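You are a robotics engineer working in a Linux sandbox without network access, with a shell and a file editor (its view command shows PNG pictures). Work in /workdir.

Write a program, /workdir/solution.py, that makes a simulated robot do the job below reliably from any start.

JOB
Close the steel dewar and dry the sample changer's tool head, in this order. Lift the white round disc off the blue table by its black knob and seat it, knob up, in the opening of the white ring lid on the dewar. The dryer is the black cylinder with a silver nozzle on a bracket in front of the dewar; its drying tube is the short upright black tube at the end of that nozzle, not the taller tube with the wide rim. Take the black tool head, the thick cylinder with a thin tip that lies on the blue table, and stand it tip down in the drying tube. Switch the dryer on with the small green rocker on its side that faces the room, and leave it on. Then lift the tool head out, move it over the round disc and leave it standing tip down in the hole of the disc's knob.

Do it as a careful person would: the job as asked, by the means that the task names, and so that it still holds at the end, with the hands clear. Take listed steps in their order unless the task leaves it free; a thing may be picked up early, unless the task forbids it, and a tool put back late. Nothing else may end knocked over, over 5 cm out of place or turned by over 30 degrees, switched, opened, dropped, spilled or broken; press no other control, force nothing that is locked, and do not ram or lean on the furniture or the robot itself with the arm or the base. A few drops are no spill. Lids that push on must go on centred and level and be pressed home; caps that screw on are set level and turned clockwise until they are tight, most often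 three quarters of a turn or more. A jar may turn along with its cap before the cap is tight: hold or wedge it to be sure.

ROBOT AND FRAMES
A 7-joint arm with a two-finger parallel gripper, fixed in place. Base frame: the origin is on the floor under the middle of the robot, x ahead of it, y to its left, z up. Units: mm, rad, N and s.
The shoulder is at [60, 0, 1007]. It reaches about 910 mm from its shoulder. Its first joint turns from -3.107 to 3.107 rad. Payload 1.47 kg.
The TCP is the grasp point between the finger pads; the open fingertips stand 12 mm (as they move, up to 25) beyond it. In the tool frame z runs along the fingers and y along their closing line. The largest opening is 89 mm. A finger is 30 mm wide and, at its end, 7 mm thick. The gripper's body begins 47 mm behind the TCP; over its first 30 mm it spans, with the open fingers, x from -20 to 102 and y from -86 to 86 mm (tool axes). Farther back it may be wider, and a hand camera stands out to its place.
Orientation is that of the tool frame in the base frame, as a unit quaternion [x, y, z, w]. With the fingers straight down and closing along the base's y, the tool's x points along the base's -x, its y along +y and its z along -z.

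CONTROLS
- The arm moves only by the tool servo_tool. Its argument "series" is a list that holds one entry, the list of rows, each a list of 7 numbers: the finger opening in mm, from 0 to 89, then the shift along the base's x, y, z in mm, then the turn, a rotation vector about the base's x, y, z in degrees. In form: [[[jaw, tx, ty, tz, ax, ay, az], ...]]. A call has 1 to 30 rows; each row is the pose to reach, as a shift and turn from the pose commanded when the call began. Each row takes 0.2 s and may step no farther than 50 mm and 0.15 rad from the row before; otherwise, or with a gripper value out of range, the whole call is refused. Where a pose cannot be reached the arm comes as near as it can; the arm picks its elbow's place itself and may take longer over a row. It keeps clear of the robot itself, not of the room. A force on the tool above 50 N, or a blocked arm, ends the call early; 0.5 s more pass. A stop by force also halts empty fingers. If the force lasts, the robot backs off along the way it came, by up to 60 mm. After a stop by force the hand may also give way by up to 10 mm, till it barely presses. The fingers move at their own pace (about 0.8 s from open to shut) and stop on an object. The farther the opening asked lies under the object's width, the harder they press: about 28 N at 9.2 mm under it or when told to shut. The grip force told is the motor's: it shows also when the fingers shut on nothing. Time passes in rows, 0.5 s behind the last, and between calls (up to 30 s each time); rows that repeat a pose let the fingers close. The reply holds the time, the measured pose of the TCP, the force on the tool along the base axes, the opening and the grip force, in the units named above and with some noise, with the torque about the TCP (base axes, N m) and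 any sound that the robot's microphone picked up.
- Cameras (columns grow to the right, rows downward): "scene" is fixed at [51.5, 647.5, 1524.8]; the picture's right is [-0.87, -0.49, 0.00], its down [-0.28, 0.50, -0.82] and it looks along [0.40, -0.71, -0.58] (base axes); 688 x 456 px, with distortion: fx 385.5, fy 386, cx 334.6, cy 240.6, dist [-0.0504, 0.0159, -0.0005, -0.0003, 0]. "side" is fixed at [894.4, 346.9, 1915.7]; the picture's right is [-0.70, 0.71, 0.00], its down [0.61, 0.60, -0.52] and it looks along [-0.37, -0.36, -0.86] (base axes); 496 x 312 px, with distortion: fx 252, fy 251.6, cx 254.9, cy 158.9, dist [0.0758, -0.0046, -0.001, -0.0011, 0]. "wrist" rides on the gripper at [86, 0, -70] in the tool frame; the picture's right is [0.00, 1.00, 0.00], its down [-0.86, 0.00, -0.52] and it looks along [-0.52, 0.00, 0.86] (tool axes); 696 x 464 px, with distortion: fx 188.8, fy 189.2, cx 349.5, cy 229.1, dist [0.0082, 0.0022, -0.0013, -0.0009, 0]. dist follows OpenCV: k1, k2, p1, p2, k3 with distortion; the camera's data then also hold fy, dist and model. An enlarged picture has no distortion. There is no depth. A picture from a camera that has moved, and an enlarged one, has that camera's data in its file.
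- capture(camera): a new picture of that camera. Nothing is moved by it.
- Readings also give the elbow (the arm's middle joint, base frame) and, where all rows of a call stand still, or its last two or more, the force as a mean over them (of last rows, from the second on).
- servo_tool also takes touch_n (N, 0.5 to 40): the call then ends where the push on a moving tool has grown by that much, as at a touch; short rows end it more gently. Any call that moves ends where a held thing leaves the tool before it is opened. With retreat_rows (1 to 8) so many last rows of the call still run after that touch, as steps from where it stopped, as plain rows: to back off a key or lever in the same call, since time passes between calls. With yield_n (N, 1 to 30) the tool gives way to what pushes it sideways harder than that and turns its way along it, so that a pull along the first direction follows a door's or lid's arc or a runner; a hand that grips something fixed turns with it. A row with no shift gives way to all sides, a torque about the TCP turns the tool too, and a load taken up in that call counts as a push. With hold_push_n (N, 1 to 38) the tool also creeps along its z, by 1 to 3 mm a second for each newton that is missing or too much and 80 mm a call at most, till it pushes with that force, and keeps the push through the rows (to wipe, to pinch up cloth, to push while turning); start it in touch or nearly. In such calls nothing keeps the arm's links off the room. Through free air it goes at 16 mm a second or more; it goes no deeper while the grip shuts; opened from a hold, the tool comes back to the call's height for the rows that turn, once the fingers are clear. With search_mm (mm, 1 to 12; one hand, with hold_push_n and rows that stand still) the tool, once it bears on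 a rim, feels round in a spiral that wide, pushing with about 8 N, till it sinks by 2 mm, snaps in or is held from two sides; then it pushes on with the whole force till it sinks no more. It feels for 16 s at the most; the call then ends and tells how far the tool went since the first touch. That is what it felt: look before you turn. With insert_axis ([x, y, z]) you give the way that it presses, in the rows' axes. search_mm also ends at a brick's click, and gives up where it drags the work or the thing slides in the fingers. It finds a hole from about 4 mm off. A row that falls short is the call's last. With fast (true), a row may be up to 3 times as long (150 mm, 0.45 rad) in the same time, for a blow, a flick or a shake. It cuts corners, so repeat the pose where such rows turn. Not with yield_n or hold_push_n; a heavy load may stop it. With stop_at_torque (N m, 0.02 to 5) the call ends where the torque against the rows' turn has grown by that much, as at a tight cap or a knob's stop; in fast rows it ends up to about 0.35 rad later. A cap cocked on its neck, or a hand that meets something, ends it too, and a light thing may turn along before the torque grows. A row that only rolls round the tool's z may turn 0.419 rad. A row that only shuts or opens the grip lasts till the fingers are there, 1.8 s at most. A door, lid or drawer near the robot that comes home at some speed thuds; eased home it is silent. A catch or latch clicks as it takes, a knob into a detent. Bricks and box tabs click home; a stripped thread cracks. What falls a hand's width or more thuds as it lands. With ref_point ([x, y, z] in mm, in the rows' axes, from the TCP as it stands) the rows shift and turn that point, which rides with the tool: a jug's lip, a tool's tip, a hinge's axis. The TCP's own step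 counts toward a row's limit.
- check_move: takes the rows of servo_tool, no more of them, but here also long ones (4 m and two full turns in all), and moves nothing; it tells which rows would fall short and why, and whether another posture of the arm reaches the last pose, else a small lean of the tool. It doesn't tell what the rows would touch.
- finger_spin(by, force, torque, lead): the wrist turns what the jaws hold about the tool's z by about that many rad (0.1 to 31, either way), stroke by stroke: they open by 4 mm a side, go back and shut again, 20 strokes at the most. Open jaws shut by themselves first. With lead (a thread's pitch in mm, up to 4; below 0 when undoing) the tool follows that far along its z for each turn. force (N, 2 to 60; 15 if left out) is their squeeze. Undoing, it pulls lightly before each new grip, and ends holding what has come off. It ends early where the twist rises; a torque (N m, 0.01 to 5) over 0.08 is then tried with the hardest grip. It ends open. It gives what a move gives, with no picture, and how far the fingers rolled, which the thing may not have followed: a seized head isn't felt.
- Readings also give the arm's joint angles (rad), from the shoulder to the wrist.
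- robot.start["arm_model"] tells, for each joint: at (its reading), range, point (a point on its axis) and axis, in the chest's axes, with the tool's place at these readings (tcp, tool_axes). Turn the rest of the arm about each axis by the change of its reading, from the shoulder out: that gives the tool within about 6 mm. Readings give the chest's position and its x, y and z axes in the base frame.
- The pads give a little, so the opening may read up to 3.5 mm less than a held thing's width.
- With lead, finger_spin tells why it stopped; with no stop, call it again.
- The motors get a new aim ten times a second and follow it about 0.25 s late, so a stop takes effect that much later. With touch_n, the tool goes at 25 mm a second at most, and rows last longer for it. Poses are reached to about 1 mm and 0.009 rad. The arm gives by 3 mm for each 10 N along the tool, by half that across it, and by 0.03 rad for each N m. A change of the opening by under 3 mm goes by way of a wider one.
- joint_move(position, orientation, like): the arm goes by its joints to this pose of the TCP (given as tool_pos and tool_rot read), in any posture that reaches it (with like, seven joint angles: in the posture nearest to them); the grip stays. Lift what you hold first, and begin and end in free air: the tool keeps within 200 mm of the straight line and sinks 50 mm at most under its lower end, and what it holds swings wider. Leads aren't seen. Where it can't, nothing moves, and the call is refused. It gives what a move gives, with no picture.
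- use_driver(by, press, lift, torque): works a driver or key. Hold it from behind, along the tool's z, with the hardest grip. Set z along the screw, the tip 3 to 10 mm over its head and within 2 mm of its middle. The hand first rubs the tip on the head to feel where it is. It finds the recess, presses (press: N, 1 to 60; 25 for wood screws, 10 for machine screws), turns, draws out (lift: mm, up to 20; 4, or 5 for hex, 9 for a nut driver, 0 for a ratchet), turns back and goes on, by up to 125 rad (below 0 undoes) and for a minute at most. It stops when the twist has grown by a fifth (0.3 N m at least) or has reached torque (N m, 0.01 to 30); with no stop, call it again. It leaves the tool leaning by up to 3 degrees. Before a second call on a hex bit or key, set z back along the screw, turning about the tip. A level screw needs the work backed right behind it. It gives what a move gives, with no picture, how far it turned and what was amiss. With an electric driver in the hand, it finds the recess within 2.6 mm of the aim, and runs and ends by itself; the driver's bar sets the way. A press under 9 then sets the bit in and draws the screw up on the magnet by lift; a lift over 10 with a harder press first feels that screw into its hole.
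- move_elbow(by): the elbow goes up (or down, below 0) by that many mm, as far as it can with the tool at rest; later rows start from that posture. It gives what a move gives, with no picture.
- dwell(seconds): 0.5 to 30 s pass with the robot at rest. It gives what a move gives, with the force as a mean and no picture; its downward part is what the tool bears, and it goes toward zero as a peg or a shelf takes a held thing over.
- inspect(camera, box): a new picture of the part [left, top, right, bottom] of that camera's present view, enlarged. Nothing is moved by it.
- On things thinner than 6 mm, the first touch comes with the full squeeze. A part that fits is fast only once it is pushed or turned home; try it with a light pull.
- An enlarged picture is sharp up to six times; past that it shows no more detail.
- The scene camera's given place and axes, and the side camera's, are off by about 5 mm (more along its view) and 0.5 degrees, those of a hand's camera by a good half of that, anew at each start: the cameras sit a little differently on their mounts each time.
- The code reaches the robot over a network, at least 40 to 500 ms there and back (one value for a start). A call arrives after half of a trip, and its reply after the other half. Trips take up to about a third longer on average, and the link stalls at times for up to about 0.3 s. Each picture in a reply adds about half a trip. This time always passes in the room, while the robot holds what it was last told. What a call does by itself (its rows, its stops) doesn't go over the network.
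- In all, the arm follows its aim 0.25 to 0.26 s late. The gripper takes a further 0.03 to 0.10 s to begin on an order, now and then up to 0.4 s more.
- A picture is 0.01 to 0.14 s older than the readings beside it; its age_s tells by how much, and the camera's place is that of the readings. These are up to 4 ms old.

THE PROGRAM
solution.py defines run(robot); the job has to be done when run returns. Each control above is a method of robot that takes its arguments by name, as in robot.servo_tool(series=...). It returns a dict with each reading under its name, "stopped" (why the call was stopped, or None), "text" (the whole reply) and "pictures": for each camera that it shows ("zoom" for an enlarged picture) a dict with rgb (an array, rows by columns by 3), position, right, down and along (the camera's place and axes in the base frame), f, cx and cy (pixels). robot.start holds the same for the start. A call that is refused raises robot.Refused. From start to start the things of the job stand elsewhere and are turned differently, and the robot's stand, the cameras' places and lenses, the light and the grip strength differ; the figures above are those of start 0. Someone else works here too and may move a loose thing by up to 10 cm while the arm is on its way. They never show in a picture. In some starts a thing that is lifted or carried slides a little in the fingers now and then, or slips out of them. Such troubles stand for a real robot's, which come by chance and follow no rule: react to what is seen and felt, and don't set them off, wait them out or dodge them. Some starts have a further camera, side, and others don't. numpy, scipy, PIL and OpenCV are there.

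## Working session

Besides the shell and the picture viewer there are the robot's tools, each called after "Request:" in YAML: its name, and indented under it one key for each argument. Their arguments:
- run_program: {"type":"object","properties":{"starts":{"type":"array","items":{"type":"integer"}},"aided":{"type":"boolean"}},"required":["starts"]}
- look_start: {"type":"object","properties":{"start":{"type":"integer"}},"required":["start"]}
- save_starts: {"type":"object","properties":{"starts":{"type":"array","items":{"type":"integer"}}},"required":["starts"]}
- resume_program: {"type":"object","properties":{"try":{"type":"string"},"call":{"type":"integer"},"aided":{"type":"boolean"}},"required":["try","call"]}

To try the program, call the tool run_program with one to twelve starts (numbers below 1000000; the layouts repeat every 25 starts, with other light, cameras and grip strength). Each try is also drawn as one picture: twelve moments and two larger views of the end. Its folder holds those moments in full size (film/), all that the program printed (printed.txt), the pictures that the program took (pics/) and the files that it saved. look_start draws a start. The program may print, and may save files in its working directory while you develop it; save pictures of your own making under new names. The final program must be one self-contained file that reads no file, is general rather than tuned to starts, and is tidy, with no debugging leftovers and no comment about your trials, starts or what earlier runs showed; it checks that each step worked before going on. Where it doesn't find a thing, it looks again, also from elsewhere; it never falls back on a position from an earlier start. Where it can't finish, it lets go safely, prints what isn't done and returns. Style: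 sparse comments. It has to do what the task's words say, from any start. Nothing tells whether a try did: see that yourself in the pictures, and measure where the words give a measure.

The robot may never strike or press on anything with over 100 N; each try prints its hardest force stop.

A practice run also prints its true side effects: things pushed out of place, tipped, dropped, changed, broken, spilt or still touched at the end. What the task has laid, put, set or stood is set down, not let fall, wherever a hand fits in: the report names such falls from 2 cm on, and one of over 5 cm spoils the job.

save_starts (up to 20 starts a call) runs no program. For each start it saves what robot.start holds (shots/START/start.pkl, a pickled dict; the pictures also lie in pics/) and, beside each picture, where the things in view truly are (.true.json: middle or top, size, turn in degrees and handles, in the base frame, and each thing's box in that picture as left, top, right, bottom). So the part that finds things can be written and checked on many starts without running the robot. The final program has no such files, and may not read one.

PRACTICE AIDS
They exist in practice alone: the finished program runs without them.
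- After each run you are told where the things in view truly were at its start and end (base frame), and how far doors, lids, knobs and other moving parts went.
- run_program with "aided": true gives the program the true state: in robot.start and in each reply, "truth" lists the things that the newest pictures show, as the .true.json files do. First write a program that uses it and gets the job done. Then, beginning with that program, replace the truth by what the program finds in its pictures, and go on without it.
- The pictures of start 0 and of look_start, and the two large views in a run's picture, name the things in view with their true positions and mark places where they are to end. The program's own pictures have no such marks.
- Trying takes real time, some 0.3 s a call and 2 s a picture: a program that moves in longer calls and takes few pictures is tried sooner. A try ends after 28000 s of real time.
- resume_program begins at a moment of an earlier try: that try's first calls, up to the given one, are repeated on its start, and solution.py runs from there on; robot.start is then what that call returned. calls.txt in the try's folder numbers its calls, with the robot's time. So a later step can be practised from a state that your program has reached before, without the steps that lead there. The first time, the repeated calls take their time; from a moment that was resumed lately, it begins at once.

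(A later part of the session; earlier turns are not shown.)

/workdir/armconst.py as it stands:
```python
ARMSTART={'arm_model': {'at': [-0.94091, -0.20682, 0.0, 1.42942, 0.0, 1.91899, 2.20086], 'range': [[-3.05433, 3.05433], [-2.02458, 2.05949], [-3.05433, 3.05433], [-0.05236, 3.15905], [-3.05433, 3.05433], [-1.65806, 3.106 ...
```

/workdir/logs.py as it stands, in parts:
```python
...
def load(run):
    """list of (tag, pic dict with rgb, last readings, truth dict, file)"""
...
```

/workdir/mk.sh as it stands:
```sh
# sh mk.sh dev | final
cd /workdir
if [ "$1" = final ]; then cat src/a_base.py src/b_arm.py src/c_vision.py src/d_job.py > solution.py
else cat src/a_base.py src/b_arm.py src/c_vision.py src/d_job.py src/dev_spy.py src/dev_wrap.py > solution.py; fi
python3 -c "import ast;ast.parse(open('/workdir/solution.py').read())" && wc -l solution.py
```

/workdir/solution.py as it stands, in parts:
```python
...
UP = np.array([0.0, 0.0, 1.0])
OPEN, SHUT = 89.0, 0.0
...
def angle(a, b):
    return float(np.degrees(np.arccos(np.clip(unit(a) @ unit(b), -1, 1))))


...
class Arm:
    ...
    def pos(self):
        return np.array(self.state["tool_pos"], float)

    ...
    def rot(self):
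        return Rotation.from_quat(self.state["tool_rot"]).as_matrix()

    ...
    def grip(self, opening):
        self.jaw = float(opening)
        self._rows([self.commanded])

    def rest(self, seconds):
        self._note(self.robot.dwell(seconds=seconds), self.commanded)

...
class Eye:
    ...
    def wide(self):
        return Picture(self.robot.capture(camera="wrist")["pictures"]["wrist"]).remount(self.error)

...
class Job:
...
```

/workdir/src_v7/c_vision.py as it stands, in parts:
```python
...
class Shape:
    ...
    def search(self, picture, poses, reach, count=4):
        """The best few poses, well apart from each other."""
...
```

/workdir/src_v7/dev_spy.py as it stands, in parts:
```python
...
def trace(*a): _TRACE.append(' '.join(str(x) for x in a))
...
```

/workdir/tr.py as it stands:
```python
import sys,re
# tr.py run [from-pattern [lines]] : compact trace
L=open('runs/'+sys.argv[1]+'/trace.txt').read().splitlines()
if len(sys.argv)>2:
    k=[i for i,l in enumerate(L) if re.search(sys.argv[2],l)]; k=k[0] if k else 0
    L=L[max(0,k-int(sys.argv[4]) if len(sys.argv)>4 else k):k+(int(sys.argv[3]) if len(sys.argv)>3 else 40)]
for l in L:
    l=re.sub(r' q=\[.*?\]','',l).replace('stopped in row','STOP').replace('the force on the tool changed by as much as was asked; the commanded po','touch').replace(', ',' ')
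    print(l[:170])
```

View /workdir/runs/063_start73/film.png

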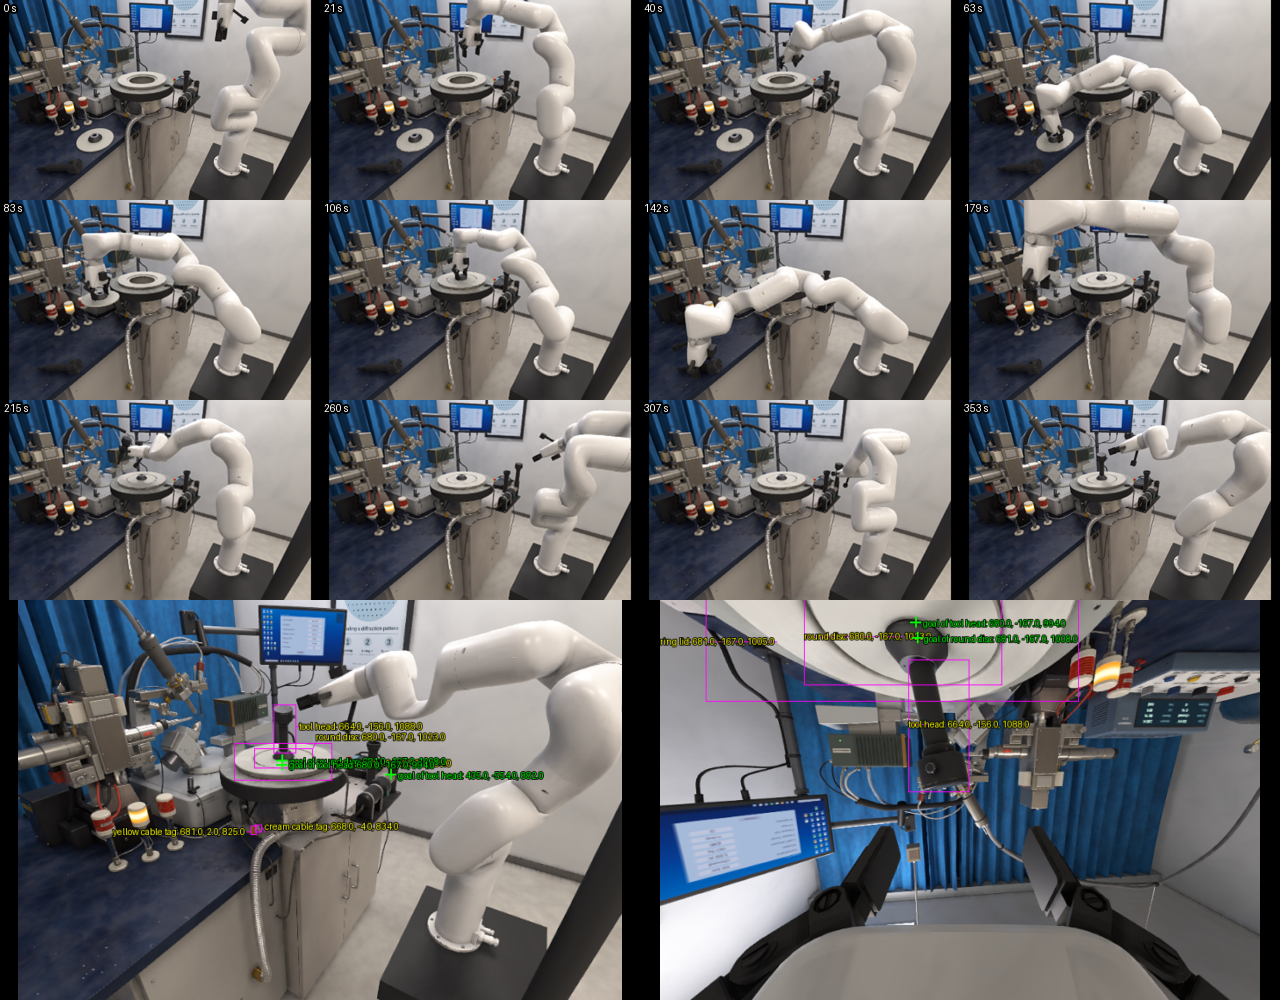

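```bash
cd /workdir && cat > t59.py <<'E'
import sys,glob,re
for run in sorted(sum([glob.glob('runs/'+a+'*') for a in sys.argv[1:]],[])):
    try: T=open(run+'/trace.txt').read()
    except FileNotFoundError: continue
    L=T.splitlines()
    for i,l in enumerate(L):
        if l.startswith('>> release_tool'):
            seg=L[i-1:i+12]
            F=[re.search(r'p=\[(.*?)\] F=\[(.*?)\]',x).groups() for x in seg if ' F=' in x][:4]
            st=[x for x in seg if 'inspect standing_tool' in x]
            b=[x for x in seg if 'BEST standing' in x]
            print(run[5:], 'z',F[0][0].split()[-1], ' | '.join(f[1].replace(',','') for f in F), '||', st[0].split('tool head')[-1] if st else None, b[0].split('q=')[1][:4] if b else '', b[0].split('tilt')[-1] if b else '')
E
python3 t59.py 05 06 | tail -90
```

```text
050_start15 z 1002.8 -0.4 -0.6 -3.4 | 1.1 -0.7 0.5 | 0.0 -1.0 0.9 | 0.4 -0.1 0.1 ||  [587.0, -191.0, 975.0] t0 y12.0 0.84  3.6 az -8
050_start15 z 1109.3 0.6 0.9 -1.5 | 0.1 0.4 0.0 | -0.9 0.2 -0.3 | -0.2 0.3 -0.1 ||  [490.0, 250.0, 1086.0] t0 y62.0 0.77  1.4 az 31
050_start18 z 995.9 0.2 0.9 -1.1 | 0.3 0.5 0.4 | -0.4 0.2 0.5 | 1.2 1.3 -0.6 ||  [625.0, -86.0, 975.0] t0 y23.0 0.83  1.2 az -8
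050_start18 z 1106.4 1.2 0.5 -1.9 | 0.1 1.1 -0.9 | -0.3 0.1 0.7 | 0.0 0.6 0.4 ||  [523.0, 357.0, 1086.0] t0 y70.0 0.67  0.3 az -144
050_start20 z 996.9 1.2 -0.6 -0.2 | -0.4 -0.6 -1.2 | -0.5 -0.4 0.3 | 0.0 -0.1 -0.4 ||  [695.0, -157.0, 975.0] t0 y18.0 0.91  1.0 az 5
050_start20 z 1106.0 -0.5 0.8 -1.4 | 0.2 0.0 -0.6 | -0.7 -0.2 0.1 | 0.3 0.6 -0.7 ||  [597.0, 286.0, 1086.0] t0 y60.0 0.78  0.4 az 80
050_start3 z 1000.2 1.5 -0.9 2.6 | 0.1 1.2 0.3 | 0.6 0.4 -0.4 | -0.2 0.1 -1.1 ||  [589.0, -120.0, 975.0] t0 y19.0 0.86  1.1 az -1
050_start3 z 1110.0 0.0 0.5 0.1 | 0.4 -0.6 -0.6 | -0.6 0.6 0.0 | -0.1 0.8 0.5 ||  [491.0, 321.0, 1086.0] t0 y68.0 0.70  0.4 az -173
050_start6 z 1001.4 0.5 -1.0 -0.1 | 0.0 -0.5 0.1 | 0.0 -1.2 0.3 | -0.5 -0.6 -1.3 ||  [660.0, -121.0, 975.0] t0 y23.0 0.89  1.5 az -12
050_start6 z 1107.3 0.2 -0.4 -2.8 | -0.6 -0.2 0.7 | -0.6 -0.3 -0.2 | 0.9 -0.7 -0.1 ||  [562.0, 325.0, 1086.0] t0 y67.0 0.75  0.4 az 42
055_start25 z 1000.9 1.6 0.4 1.4 | 1.2 -0.6 0.1 | -0.2 0.5 -0.2 | 0.1 0.1 0.1 ||  [431.0, -600.0, 975.0] t0 y-27.0 0.84  1.7 az -52
055_start25 z 1111.1 0.9 0.1 -0.7 | 0.5 -0.7 0.3 | 0.5 0.6 -0.1 | 0.0 -0.1 0.0 ||  [675.0, -217.0, 1086.0] t0 y12.0 0.83  0.6 az -24
055_start33 z 999.6 0.2 -0.1 -1.6 | 0.4 -0.2 -0.8 | 0.1 0.1 0.2 | 0.4 -0.6 0.0 ||  [235.0, -704.0, 976.0] t8 y-44.0 0.80  9.0 az 132
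055_start33 z 1105.2 0.1 -0.6 0.5 | 0.2 0.6 0.9 | -0.3 0.8 -0.4 | 0.2 -0.1 0.4 ||  [473.0, -317.0, 1086.0] t0 y-5.0 0.83  0.7 az -37
055_start35 z 999.3 0.4 0.6 -1.2 | 0.2 -0.4 -0.2 | 0.5 -0.3 0.4 | 0.2 0.0 0.5 ||  [431.0, -552.0, 975.0] t0 y-25.0 0.89  1.0 az -41
055_start35 z 1106.5 0.1 -0.1 -0.6 | -0.9 0.3 0.3 | -0.2 0.3 0.0 | -1.2 0.0 0.8 ||  [676.0, -169.0, 1086.0] t0 y16.0 0.58  0.2 az 130
055_start35 z 1106.5 1.4 -0.5 -1.4 | 0.2 -0.2 -0.1 | -0.8 -0.7 0.6 | 0.6 -0.8 -0.2 ||  [678.0, -170.0, 1086.0] t0 y16.0 0.81  0.1 az 141
055_start36 z 999.8 0.4 1.2 -0.1 | 0.3 -0.3 0.0 | -0.6 0.5 0.3 | 0.0 1.0 1.3 ||  [379.0, -550.0, 975.0] t0 y-28.0 0.88  1.3 az -63
055_start36 z 1106.9 0.7 -0.4 -0.5 | 0.1 0.2 -0.5 | -0.4 -0.1 0.3 | 0.2 0.4 0.1 ||  [622.0, -170.0, 1086.0] t0 y15.0 0.73  1.3 az -15
055_start37 z 995.7 1.2 0.3 -0.6 | 0.4 -0.4 0.6 | 1.2 0.8 -0.1 | 0.2 -0.8 0.9 ||  [430.0, -601.0, 975.0] t0 y-27.0 0.83  1.4 az -53
055_start37 z 1105.5 1.0 -0.2 -0.5 | 1.0 0.6 -0.4 | -1.5 0.1 -0.2 | -0.1 -0.3 0.0 ||  [673.0, -219.0, 1086.0] t0 y12.0 0.80  0.2 az 172
055_start39 z 996.1 0.3 0.1 -1.0 | -0.9 -0.2 0.0 | 0.0 1.2 0.7 | 0.3 -0.1 -0.4 ||  [624.0, -157.0, 975.0] t0 y16.0 0.83  0.9 az -21
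055_start39 z 1105.3 -0.6 1.0 -0.3 | 0.4 0.6 0.1 | 0.2 0.0 -0.3 | 0.7 0.3 0.0 ||  [524.0, 284.0, 1086.0] t0 y63.0 0.77  1.9 az -147
055_start44 z 1004.6 -0.2 -0.3 -3.5 | 0.4 -0.6 0.6 | -0.3 0.1 -1.4 | 0.3 0.0 -0.9 ||  [190.0, -650.0, 975.0] t0 y-50.0 0.89  1.3 az -80
055_start44 z 1112.2 -0.4 -0.8 -0.7 | 0.2 -0.8 -0.2 | -0.1 0.5 -0.2 | 0.2 -0.3 -0.2 ||  [419.0, -267.0, 1086.0] t0 y-5.0 0.73  2.0 az 148
055_start47 z 996.1 1.0 -0.5 -2.9 | 0.2 -0.4 -0.3 | -0.2 0.6 -0.5 | 0.6 0.9 0.2 ||  [625.0, -156.0, 975.0] t0 y16.0 0.86  1.7 az -11
055_start47 z 1105.3 -0.5 1.3 -0.9 | 0.2 0.2 0.0 | 0.4 0.6 0.8 | 0.3 0.2 0.2 ||  [526.0, 286.0, 1086.0] t0 y63.0 0.73  2.5 az 36
056_start27 z 1013.9 0.7 -0.6 -1.5 | -0.7 -0.8 1.3 | -1.2 -0.4 0.9 | 0.0 0.2 0.4 ||  [626.0, -157.0, 975.0] t0 y20.0 0.83  1.4 az -22
057_start27 z 1125.1 0.0 0.8 -1.9 | 0.4 -0.3 -0.4 | -0.5 0.2 -0.7 | -0.4 -1.3 0.3 ||  [527.0, 289.0, 1086.0] t0 y66.0 0.88  1.3 az 31
058_start52 z 997.1 0.2 0.9 0.4 | -0.4 0.0 0.0 | -0.3 -0.7 0.5 | -0.2 0.8 0.0 ||  [629.0, -155.0, 976.0] t8 y16.0 0.94  6.2 az -175
058_start52 z 1106.1 1.0 0.7 0.2 | -0.6 0.1 -0.4 | -0.1 0.1 0.0 | -0.2 -0.1 0.7 ||  [523.0, 283.0, 1086.0] t0 y63.0 0.78  0.5 az 90
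058_start53 z 1001.3 0.7 0.4 -1.6 | 0.3 0.0 -0.2 | -0.2 0.1 0.3 | 0.7 0.7 -0.2 ||  [584.0, -120.0, 975.0] t0 y19.0 0.86  1.9 az -1
058_start53 z 1105.0 -1.4 0.1 0.3 | 0.1 0.3 -0.2 | -0.2 -0.1 -0.1 | 0.3 0.0 -0.6 ||  [490.0, 320.0, 1086.0] t0 y69.0 0.78  2.3 az -143
058_start56 z 996.4 1.3 -0.1 0.0 | 0.2 -0.7 0.7 | -0.4 0.3 0.0 | -0.5 0.0 -1.1 ||  [659.0, -121.0, 975.0] t0 y20.0 0.86  1.6 az -11
058_start56 z 1106.5 0.4 0.2 0.1 | 0.5 0.2 0.5 | -0.5 -0.6 0.2 | -0.4 0.7 0.3 ||  [560.0, 321.0, 1086.0] t0 y65.0 0.73  0.7 az 39
058_start58 z 998.0 1.1 -1.2 -0.8 | -0.3 -0.3 0.0 | -0.5 -0.1 -0.4 | 0.4 -0.2 0.3 ||  [230.0, -700.0, 975.0] t0 y-45.0 0.88  0.9 az -77
058_start58 z 1106.0 1.0 -0.5 -1.2 | 0.4 0.3 0.8 | 0.3 -0.4 -0.4 | -0.5 0.0 -0.3 ||  [471.0, -318.0, 1086.0] t0 y-6.0 0.81  0.9 az -38
058_start61 z 998.8 2.1 -2.5 -1.7 | -0.5 -0.5 -0.2 | 0.5 0.7 -0.4 | -0.2 0.0 0.3 ||  [380.0, -552.0, 975.0] t0 y-27.0 0.89  1.3 az -65
058_start61 z 1108.6 0.6 0.5 -2.8 | 0.4 0.0 0.0 | 0.1 0.4 0.2 | 0.2 0.3 0.1 ||  [623.0, -170.0, 1086.0] t0 y15.0 0.75  1.3 az -22
058_start62 z 997.5 0.7 -1.9 0.4 | 0.3 0.1 -0.2 | 1.0 0.1 0.1 | 0.0 -0.2 -0.2 ||  [430.0, -602.0, 975.0] t0 y-27.0 0.88  1.4 az -61
058_start62 z 1105.8 1.2 0.8 -0.5 | -0.1 0.0 0.5 | -0.4 -0.8 0.1 | 0.3 0.2 -0.3 ||  [671.0, -219.0, 1086.0] t0 y12.0 0.80  2.1 az -16
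058_start64 z 1010.9 0.5 -0.7 -2.1 | -0.5 0.7 1.3 | -0.6 -0.6 1.2 | -0.1 0.6 1.1 ||  [625.0, -156.0, 975.0] t0 y20.0 0.84  1.4 az -2
058_start64 z 1106.9 0.2 0.2 -0.2 | -0.3 -0.1 -0.1 | -0.2 0.6 0.8 | -0.6 -1.0 -0.8 ||  [526.0, 285.0, 1086.0] t0 y65.0 0.77  0.8 az -171
058_start65 z 1001.4 1.6 -0.1 -1.5 | -0.4 0.0 0.2 | 0.3 0.3 0.1 | 0.0 -0.2 -0.6 ||  [587.0, -191.0, 975.0] t0 y12.0 0.88  0.8 az -24
058_start65 z 1113.1 0.1 0.3 -0.9 | -0.2 0.3 -0.1 | -0.6 -0.7 -0.6 | 0.0 0.4 0.3 ||  [488.0, 248.0, 1086.0] t0 y62.0 0.80  1.2 az 29
058_start69 z 996.3 -0.3 -0.8 -1.1 | 0.2 -0.1 0.1 | -0.5 -0.2 -0.1 | 0.1 0.2 0.2 ||  [182.0, -650.0, 975.0] t0 y-48.0 0.86  1.4 az -57
058_start69 z 1105.3 0.4 0.4 -0.4 | -0.3 0.1 0.3 | -0.1 0.1 -0.1 | -0.3 -0.8 0.5 ||  [428.0, -268.0, 1086.0] t0 y-5.0 0.77  0.5 az -4
058_start72 z 1003.2 -0.5 0.0 -0.8 | 0.6 -0.1 0.9 | -0.8 0.7 -0.2 | 0.5 1.1 -0.5 ||  [626.0, -157.0, 975.0] t0 y18.0 0.86  0.8 az -8
058_start72 z 1111.8 0.0 0.9 -1.6 | 0.3 0.4 -0.1 | -0.1 -0.9 -0.9 | -0.6 -0.9 0.2 ||  [523.0, 283.0, 1086.0] t0 y62.0 0.73  1.8 az 46
062_start78 z 996.7 0.6 -0.3 -0.8 | 0.0 1.1 -0.7 | -0.4 -0.3 -0.8 | -0.1 -0.3 0.0 ||  [588.0, -121.0, 975.0] t0 y19.0 0.89  0.9 az -15
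062_start78 z 1106.9 1.2 -0.4 -0.7 | -0.2 0.5 -0.2 | 0.8 0.0 0.6 | -0.7 -0.7 -0.8 ||  [493.0, 324.0, 1086.0] t0 y68.0 0.75  2.3 az -140
062_start79 z 997.2 1.2 -0.3 -0.7 | 0.0 0.7 0.5 | 0.1 -0.4 0.2 | 1.1 0.0 -0.4 ||  [623.0, -86.0, 975.0] t0 y23.0 0.88  1.0 az 5
062_start79 z 1105.8 0.8 -0.1 -2.5 | 0.4 -0.2 0.8 | 0.4 0.0 -1.1 | 1.1 0.6 0.7 ||  [526.0, 355.0, 1086.0] t0 y70.0 0.72  1.8 az -151
062_start83 z 1001.8 0.8 -2.3 -1.4 | 0.7 -0.1 -0.1 | 0.4 0.4 1.3 | -0.1 0.1 0.0 ||  [232.0, -702.0, 975.0] t0 y-45.0 0.88  0.8 az -77
062_start83 z 1108.6 -0.8 -0.8 -2.3 | 0.2 0.8 0.2 | 0.0 -0.6 0.4 | 0.0 -0.1 0.3 ||  [473.0, -318.0, 1086.0] t0 y-6.0 0.83  1.7 az -35
062_start85 z 995.4 0.4 -0.6 -0.1 | -0.6 -0.6 0.1 | 0.4 0.1 -0.2 | -0.4 -0.1 0.8 ||  [432.0, -552.0, 975.0] t0 y-25.0 0.78  2.6 az -53
062_start85 z 1112.9 0.9 -0.9 -0.6 | -0.1 1.0 -0.1 | 0.1 0.2 0.3 | 0.1 0.8 0.5 ||  [670.0, -170.0, 1086.0] t0 y16.0 0.73  0.3 az -149
062_start94 z 998.8 0.4 -2.0 -0.7 | 0.0 0.5 -0.2 | 0.2 0.5 -0.6 | -0.2 0.3 -0.6 ||  [182.0, -649.0, 975.0] t0 y-48.0 0.88  0.8 az -78
062_start94 z 1105.5 1.6 0.6 -1.0 | 0.2 0.1 -0.3 | -0.5 -0.1 0.9 | 0.0 0.1 0.0 ||  [425.0, -267.0, 1086.0] t0 y-5.0 0.72  4.4 az -25
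063_start51 z 996.2 -0.1 -1.4 -0.2 | 0.2 -0.3 -0.6 | -0.9 0.6 -0.5 | 0.3 0.2 -0.1 ||  [430.0, -552.0, 975.0] t0 y-24.0 0.84  1.3 az -45
063_start51 z 1105.7 1.1 -0.9 1.0 | -0.5 0.1 0.0 | 0.3 -0.2 -0.5 | -0.7 -0.4 0.9 ||  [673.0, -170.0, 1086.0] t0 y16.0 0.84  1.1 az -5
063_start55 z 1013.2 0.4 -0.7 -2.7 | -0.9 -0.4 -0.1 | -0.4 -0.1 0.8 | -0.5 0.1 1.4 ||  [627.0, -84.0, 975.0] t0 y14.0 0.89  1.6 az -11
063_start55 z 1109.0 -0.4 -0.2 -2.0 | 0.8 1.3 1.2 | 0.9 -0.7 0.2 | 0.7 -0.5 0.2 ||  [525.0, 355.0, 1086.0] t0 y66.0 0.75  2.2 az -135
063_start57 z 1013.4 -0.9 -0.3 -4.4 | 0.1 0.9 0.8 | -0.6 0.2 -0.5 | -1.0 0.1 -0.6 ||  [380.0, -555.0, 975.0] t0 y-2.0 0.84  0.9 az -72
063_start57 z 1107.5 1.3 0.2 -0.4 | 0.0 -0.1 0.1 | -0.3 -0.6 1.9 | 0.0 1.0 -0.3 ||  [624.0, -171.0, 1086.0] t0 y39.0 0.72  2.3 az -21
063_start59 z 997.5 0.5 0.3 -1.1 | 0.3 -1.1 0.1 | -0.2 -0.3 0.3 | 0.7 -0.2 -0.3 ||  [624.0, -155.0, 975.0] t0 y16.0 0.83  0.0 az 0
063_start59 z 1105.2 0.2 -0.2 -0.7 | -0.2 -0.7 0.2 | 0.7 0.2 -0.3 | -0.4 -0.8 0.3 ||  [523.0, 284.0, 1086.0] t0 y64.0 0.80  0.2 az 46
063_start63 z 998.2 2.3 -4.2 -2.2 | 0.0 0.9 0.1 | -0.7 -0.2 -0.3 | 0.4 -0.6 0.6 ||  [386.0, -608.0, 975.0] t0 y93.0 0.88  1.5 az -52
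063_start63 z 1112.1 1.4 0.8 -1.5 | -0.5 0.3 -0.3 | -0.4 -0.7 -0.4 | 0.2 -0.2 0.3 ||  [631.0, -220.0, 1086.0] t0 y124.0 0.73  0.7 az 140
063_start66 z 997.6 1.6 0.3 -0.7 | 0.2 -0.5 -0.3 | -0.1 -0.3 0.4 | -0.6 0.4 -0.6 ||  [626.0, -86.0, 975.0] t0 y24.0 0.84  1.9 az 0
063_start66 z 1106.5 -0.6 1.5 0.0 | 0.1 0.1 0.1 | -0.2 0.3 -0.5 | 0.2 0.0 0.1 ||  [526.0, 355.0, 1086.0] t0 y70.0 0.77  1.1 az 36
063_start67 z 996.5 2.0 -0.3 -1.1 | 0.6 1.0 -0.8 | -0.7 -1.2 0.3 | 0.3 -0.9 -0.2 ||  [382.0, -553.0, 975.0] t0 y-29.0 0.86  1.2 az -65
063_start67 z 1107.2 1.4 -0.2 -0.9 | 0.0 -0.5 0.9 | 0.3 -0.3 -0.4 | 0.0 0.5 0.2 ||  [623.0, -170.0, 1086.0] t0 y15.0 0.77  2.0 az -13
063_start68 z 996.7 -0.4 1.7 0.7 | -0.8 0.0 -0.3 | -0.2 0.4 1.3 | -0.1 -0.8 0.1 ||  [623.0, -85.0, 975.0] t0 y24.0 0.86  1.3 az 7
063_start68 z 1105.3 0.7 0.5 -1.6 | -0.9 0.5 0.6 | -0.3 -0.5 -0.7 | -0.2 0.2 0.8 ||  [526.0, 357.0, 1086.0] t0 y70.0 0.73  1.2 az -162
063_start70 z 996.2 0.7 -0.2 -0.5 | 0.7 -0.4 -0.9 | 0.0 -0.7 -0.4 | -0.1 0.8 -0.1 ||  [695.0, -158.0, 975.0] t0 y18.0 0.89  1.7 az -16
063_start70 z 1106.7 0.0 1.3 -1.0 | -0.7 -0.1 0.3 | 0.1 0.5 -0.3 | -1.3 -0.3 0.3 ||  [598.0, 285.0, 1086.0] t0 y60.0 0.83  0.4 az 36
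063_start71 z 996.3 -0.3 0.5 -3.2 | 0.0 -0.8 -0.5 | -0.5 0.3 -0.5 | -0.1 -0.4 0.1 ||  [380.0, -600.0, 975.0] t0 y-30.0 0.86  0.3 az 145
063_start71 z 1105.9 -1.2 1.8 -0.4 | -0.6 -0.1 -0.1 | 0.2 -0.3 0.2 | -0.4 0.5 -0.3 ||  [624.0, -218.0, 1086.0] t0 y10.0 0.75  2.1 az 163
063_start73 z 1001.5 1.5 1.7 0.2 | 0.4 -0.3 0.2 | -0.6 -0.6 0.1 | 0.3 -0.8 0.0 ||  [431.0, -551.0, 975.0] t0 y-25.0 0.89  1.3 az -42
063_start73 z 1112.8 0.7 0.0 0.0 | 0.7 -0.5 -2.7 | -0.8 1.1 -0.4 | -0.9 0.4 -0.1 ||  [664.0, -156.0, 1088.0] t15 y19.0 0.58  10.2 az -82
063_start74 z 996.9 0.6 -1.1 -1.7 | -0.2 0.4 0.4 | 0.0 -0.6 0.9 | 0.1 0.6 -0.5 ||  [380.0, -551.0, 975.0] t0 y-28.0 0.83  1.8 az -56
063_start74 z 1105.6 0.4 -0.5 -1.3 | 0.7 0.6 -0.4 | -1.0 -0.5 -0.1 | 0.1 0.0 -0.4 ||  [621.0, -170.0, 1086.0] t0 y15.0 0.72  0.7 az -7
```

```bash
cd /workdir && cat src/exp27.py; cat src/exp23.py | head -40; sed -n 138,150p runs/063_start73/calls.txt | cut -c1-260; grep -n "BEST measure" runs/063_start73/trace.txt | cut -c1-150; python3 tr.py 063_start73 lay_disc 14
```

```text
def _run(robot):
    arm = Arm(robot); arm.jaw = SHUT
    spot = arm.pos; az = arm.radial(spot)
    first = aim(az - 10, 13)
    twist = turn_vector(aim(az + 35, 92, 118) @ first.T)
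    print('twist', norm(twist))
    for share in (0.2, 0.3, 0.4, 0.5, 0.6, 0.7, 0.8, 0.9, 1.0):
        rot = turn(share * twist) @ first
        arm.line(at_height(spot, 845 + 70 * share), step=10); arm.line(arm.commanded[0], rot)
        t = arm.feel(-90 * UP, 3, step=3)
        axis = arm.rot @ aim(0, 110)[:, 2]
        print(share, 'h %.0f' % (arm.pos[2] - 800), 'g', (-arm.rot[2]).round(2), 'incl %.0f' % np.degrees(np.arcsin(-axis[2])), 'tip %.0f' % ((arm.pos + arm.rot @ [0, 0, 6] + 112 * axis)[2] - 805), arm.opening, arm.state['ft_torque'], arm.joints.round(2), (arm.state['stopped'] or '')[:60])
    arm.line(at_height(spot, 930))

SAVE_PICS = False
def _run(robot):
    job = Job(robot); arm = job.arm; T = robot.truth
    job.find_lid(); job.find_tube(); lid = job.lid
    base = job.along_table; out = heading(base)
    home = np.array(T['round disc']['centre'])
    rng = np.random.default_rng(int(abs(home[0] * 7 + home[1])))
    def state():
        robot.capture(camera='scene'); t = T['round disc']; c = np.array(t['centre']) - lid
        port = np.array(T['disc port']['top']) - t['centre']
        return 'v%.0f u%.0f z%.0f t%d' % (c @ out, c @ np.cross(out, UP), t['centre'][2], angle(port, -UP))
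    print('along %.1f' % base)
    for k in range(10):
        job.along_table = base
        if arm.holding: job.let_go()
        if not job.attempt(job.take_disc, 2): print('NOT RECOVERED'); return
        delta = (-3, -6)[k % 2]; job.along_table = base + delta
        foot, *ramp = (job.disc_at(job.on_table(*place), job.along_table - 90, pitch) for *place, pitch in RAMP)
        try:
            if arm.pos[2] > SEAT: arm.move(at_height(arm.pos, 1070)); arm.move(at_height(foot[0], 1070), foot[1])
            arm.move(at_height(foot[0], arm.pos[2]), step=15); job.check_knob(); arm.move(*foot, step=20); job.check_knob()
        except Trouble as e:
            job.recover(); print('real', state(), end='; '); continue
        keep = []; rows_ = arm._rows; arm._rows = lambda poses, **k: keep.extend(poses); arm.path(ramp, step=30); arm._rows = rows_
        p, r = arm.commanded; k0 = int(rng.integers(3, 7))
        rows = [[76 if k0 <= k < k0 + 2 else SHUT, *(a - p), *turn_vector(b @ r.T)] for k, (a, b) in enumerate(keep)]
        arm._note(robot.servo_tool(series=[np.round(rows, 3).tolist()]), ramp[-1])
        arm.grip(OPEN); arm.rest(1.5); arm.move(arm.pos + 60 * UP)
        print('d%d r%.0f' % (delta, norm((keep[k0 - 2][0] - lid)[:2])), state(), end='; ')
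        t = T['round disc']['centre']
        if t[2] < 790: return
        job.disc_hints.insert(0, Pose(at_height(t, t[2] - 15)))
138 329.1 s servo_tool
139 330.6 s dwell
140 331.0 s inspect
141 333.1 s servo_tool
142 334.6 s dwell
143 334.9 s inspect
144 338.9 s servo_tool
145 341.9 s servo_tool
146 343.8 s servo_tool
147 345.5 s dwell
148 347.4 s servo_tool
149 348.9 s servo_tool
150 350.0 s servo_tool
6:      BEST measure q=0.83 [679.6, -168.0, 1007.8] tilt 0.0 az -108
22:      BEST measure q=0.95 [434.9, -553.9, 926.8] tilt 0.0 az 123
25:      BEST measure q=0.92 [435.1, -553.4, 927.1] tilt 0.0 az 116
33:      BEST measure q=1.00 [684.5, 251.6, 800.0] tilt 0.1 az -3
38:      BEST measure q=0.95 [684.3, 251.8, 800.1] tilt 0.1 az -134
43:      BEST measure q=0.75 [683.9, 252.1, 800.2] tilt 0.5 az 101
65:      BEST measure q=0.92 [681.5, -166.7, 1007.7] tilt 0.3 az 3
72:      BEST measure q=0.87 [693.2, 496.0, 815.8] tilt 83.0 az 32
76:      BEST measure q=0.86 [692.7, 496.1, 815.7] tilt 83.0 az 32
80:      BEST measure q=0.78 [692.7, 496.0, 815.8] tilt 82.9 az 32
99:      BEST measure q=0.91 [693.1, 496.5, 816.1] tilt 83.0 az 31
103:      BEST measure q=0.88 [692.7, 496.5, 815.6] tilt 83.0 az 31
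107:      BEST measure q=0.79 [693.0, 496.5, 815.8] tilt 82.9 az 31
>> lay_disc
#39 servo t=94 p=[678.4 -168.8 1049.7] F=[-0.1 0.2 -2.3] o=70.5  
#40 servo t=97 p=[679.4 -168.3 1039.1] F=[-0.4 0.4 -1.1] o=70.5 STOP 11: touch 
#41 servo t=106 p=[683.6 -166.6 1035.0] F=[-0.2 0.4 1.3] o=70.5 STOP 3: it sank and bears again or is held from two sides; the commanded pose i 
#42 servo t=107 p=[683.9 -166.1 1034.3] F=[0.2 -0.3 -0.2] o=81.6  
#43 servo t=111 p=[684.2 -166.0 1073.9] F=[0.1 0.3 0.5] o=81.6  
#44 servo t=112 p=[684.2 -165.6 1073.4] F=[-0.3 -0.3 0.1] o=88.8  
#45 servo t=115 p=[597.7 -141.8 1158.0] F=[-0.2 -0.6 -0.9] o=88.8  
#46 joint t=117 p=[612.5 -150.5 1152.2] F=[0.0 -0.4 0.2] o=88.8  
#47 inspect measure-disc | round disc [681.0 -166.0 1023.0] t0 y-99.0 | tool head [652.0 472.0 825.0] t83 y-90.0
      BEST measure q=0.92 [681.5 -166.7 1007.7] tilt 0.3 az 3
>> stand_tool
>> take_lying_tool
>> locate
```

```bash
cd /workdir && cat > src/exp28.py <<'E'

def _run(robot):
    job = Job(robot); arm = job.arm; T = robot.truth; arm.jaw = SHUT
    def state(tag):
        robot.inspect(camera='scene', box=[230, 120, 430, 260]); t = T['tool head']
        print(tag, arm.pos.round(1), 'tilt %.1f' % angle(arm.rot[:, 2], -UP), arm.opening, arm.state['ft_force'], arm.state['ft_torque'], t, T['round disc']['centre'])
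    arm.rest(1); print(arm.state['text']); state('stopped')
    job.eye.wide()
    for o in (34, 45, 60, 89):
        arm.grip(o); state(o)
    job.eye.wide()
E
sh mk.sh dev; cat armconst.py src/exp28.py >> solution.py; python3 - <<'E'
import pickle
L=pickle.load(open('/workdir/runs/063_start73/log.pkl','rb'))
for e in L[143:147]: print(e['call'],e['kw'],e['out']['text'][:900]); print()
E
```

```text
1054 solution.py
inspect {'camera': 'wrist', 'box': [252, 0, 447, 359]} 1.30 times; it has an f, cx and cy of its own

servo_tool {'touch_n': 4} t: 338.9
tool_pos: [676.2, -166.0, 1112.8]
tool_rot: [-0.037, 0.796, 0.025, 0.603]
ft_force: [0.7, 0.0, 0.0]
ft_torque: [0.04, 0.02, 0.01]
opening: 28.8
gripper_force: 27.6
joint angles: [-0.449, 0.03, 0.147, 1.998, 1.955, 0.407, 1.037]
elbow: [118.3, -21.1, 1297.9]
joints allow a turn about the tool's z of: [1.92, -4.014]
chest position: [-0.1, -0.1, 1007.1]
chest axes: [[1.0, 0.0, 0.0], [0.0, 1.0, 0.0], [0.0, 0.0, 1.0]]
stopped in row 14: the force on the tool changed by as much as was asked; the commanded pose now lies on the row's line, as far along as the tool got

servo_tool {} t: 341.9
tool_pos: [676.6, -165.9, 1112.4]
tool_rot: [-0.038, 0.797, 0.023, 0.603]
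ft_force: [0.7, -0.5, -2.7]
mean force: [0.74, -0.36, -3.77]
ft_torque: [-0.11, -0.1, -0.02]
opening: 88.7
gripper_force: 0.1
joint angles: [-0.447, 0.031, 0.147, 1.997, 1.958, 0.401, 1.03]
elbow: [118.3, -21.1, 1297.9]
joints allow a turn about the tool's z of: [1.92, -4.014]
chest position: [0.0, -0.1, 1007.1]
chest axes: [[1.0, 0.0, -0.0001], [0.0, 1.0, 0.0], [0.0001, 0.0, 1.0]]

servo_tool {} t: 343.8
tool_pos: [659.6, -168.0, 1106.4]
tool_rot: [-0.034, 0.82, 0.028, 0.571]
ft_force: [-0.8, 1.1, -0.4]
ft_torque: [-0.01, -0.01, 0.02]
opening: 88.7
gripper_force: 0.0
joint angles: [-0.449, -0.012, 0.143, 2.046, 1.778, 0.379, 1.213]
elbow: [107.1, -16.1, 1300.0]
joints allow a turn about the tool's z of: [1.745, -4.189]
chest position: [-0.1, -0.1, 1007.1]
chest axes: [[1.0, 0.0, 0.0], [0.0, 1.0, 0.0], [0.0, 0.0, 1.0]]
```

Request:
resume_program:
  try: "063_start73"
  call: 144
  aided: true

```text
start 73: the program crashed; ended at 340 s after 0 calls; force stops 0; side effects: tool head is still touched; picture: runs/064_start73/film.png
truly, at the start (base frame, mm): round disc middle [684.0, 252.0, 815.0], turned -8.0 degrees; ring lid seat top [679.0, -168.0, 1008.0], turned -90.0 degrees; tool head middle [652.0, 472.0, 825.0], turned -90.0 degrees; drying tube top [435.0, -554.0, 882.0], turned -90.0 degrees; disc port top [684.0, 252.0, 786.0], turned -8.0 degrees
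truly, at the end (base frame, mm): round disc middle [677.0, -169.0, 1023.0], turned -98.0 degrees; ring lid seat top [677.0, -170.0, 1008.0], turned -88.0 degrees; tool head middle [668.0, -168.0, 1089.0], turned 16.0 degrees; drying tube top [435.0, -554.0, 882.0], turned -90.0 degrees; disc port top [677.0, -169.0, 994.0], turned -98.0 degrees; ring lid middle [677.0, -170.0, 1005.0], turned -88.0 degrees; blue sample puck middle [715.0, -234.0, 862.0], turned -90.0 degrees; cream cable tag middle [668.0, -4.0, 834.0], turned to -0.0 degrees (shut -70.0, open 70.0); yellow cable tag middle [681.0, 2.0, 825.0], turned to 0.0 degrees (shut -70.0, open 70.0); small spot lamp middle [898.0, 34.0, 943.0], turned -90.0 degrees; spot lamp lead middle [849.0, 59.0, 883.0]; goniometer turntable middle [1047.0, -74.0, 994.0], turned to 0.0 degrees (shut -16.0, open 16.0); right mirror knob middle [995.0, 96.0, 1033.0], turned to 40.0 degrees (shut -150.0, open 150.0); right shutter lamp middle [849.0, 173.0, 885.0], turned -90.0 degrees
truly, parts that move: cream cable tag turns from -70 (shut) to 70 (open) degrees: -0 at the start, -0 to -0 on the way, -0 at the end; yellow cable tag turns from -70 (shut) to 70 (open) degrees: 0 at the start, 0 to 0 on the way, 0 at the end; right mirror knob turns from -150 (shut) to 150 (open) degrees: 40 at the start, 40 to 40 on the way, 40 at the end; goniometer turntable turns from -16 (shut) to 16 (open) degrees: 0 at the start, 0 to 0 on the way, 0 at the end; red stop button slides from 0 (shut) to 5 (open) mm: 0 at the start, 0 to 0 on the way, 0 at the end; left mirror knob turns from -150 (shut) to 150 (open) degrees: 0 at the start, 0 to 0 on the way, 0 at the end; scan button slides from 0 (shut) to 3 (open) mm: -0 at the start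, -0 to -0 on the way, -0 at the end
Traceback (most recent call last):
  File "solution.py", line 1053, in run
    try: _run(robot)
         ~~~~^^^^^^^
  File "solution.py", line 1058, in _run
    job = Job(robot); arm = job.arm; T = robot.truth; arm.jaw = SHUT
  File "solution.py", line 600, in __init__
    self.eye = Eye(robot, self.arm)
               ~~~^^^^^^^^^^^^^^^^^
  File "solution.py", line 501, in __init__
    self.lens = Picture(robot.start["pictures"]["wrist"])
                        ~~~~~~~~~~~~~~~~~~~~~~~^^^^^^^^^
KeyError: 'wrist'
```

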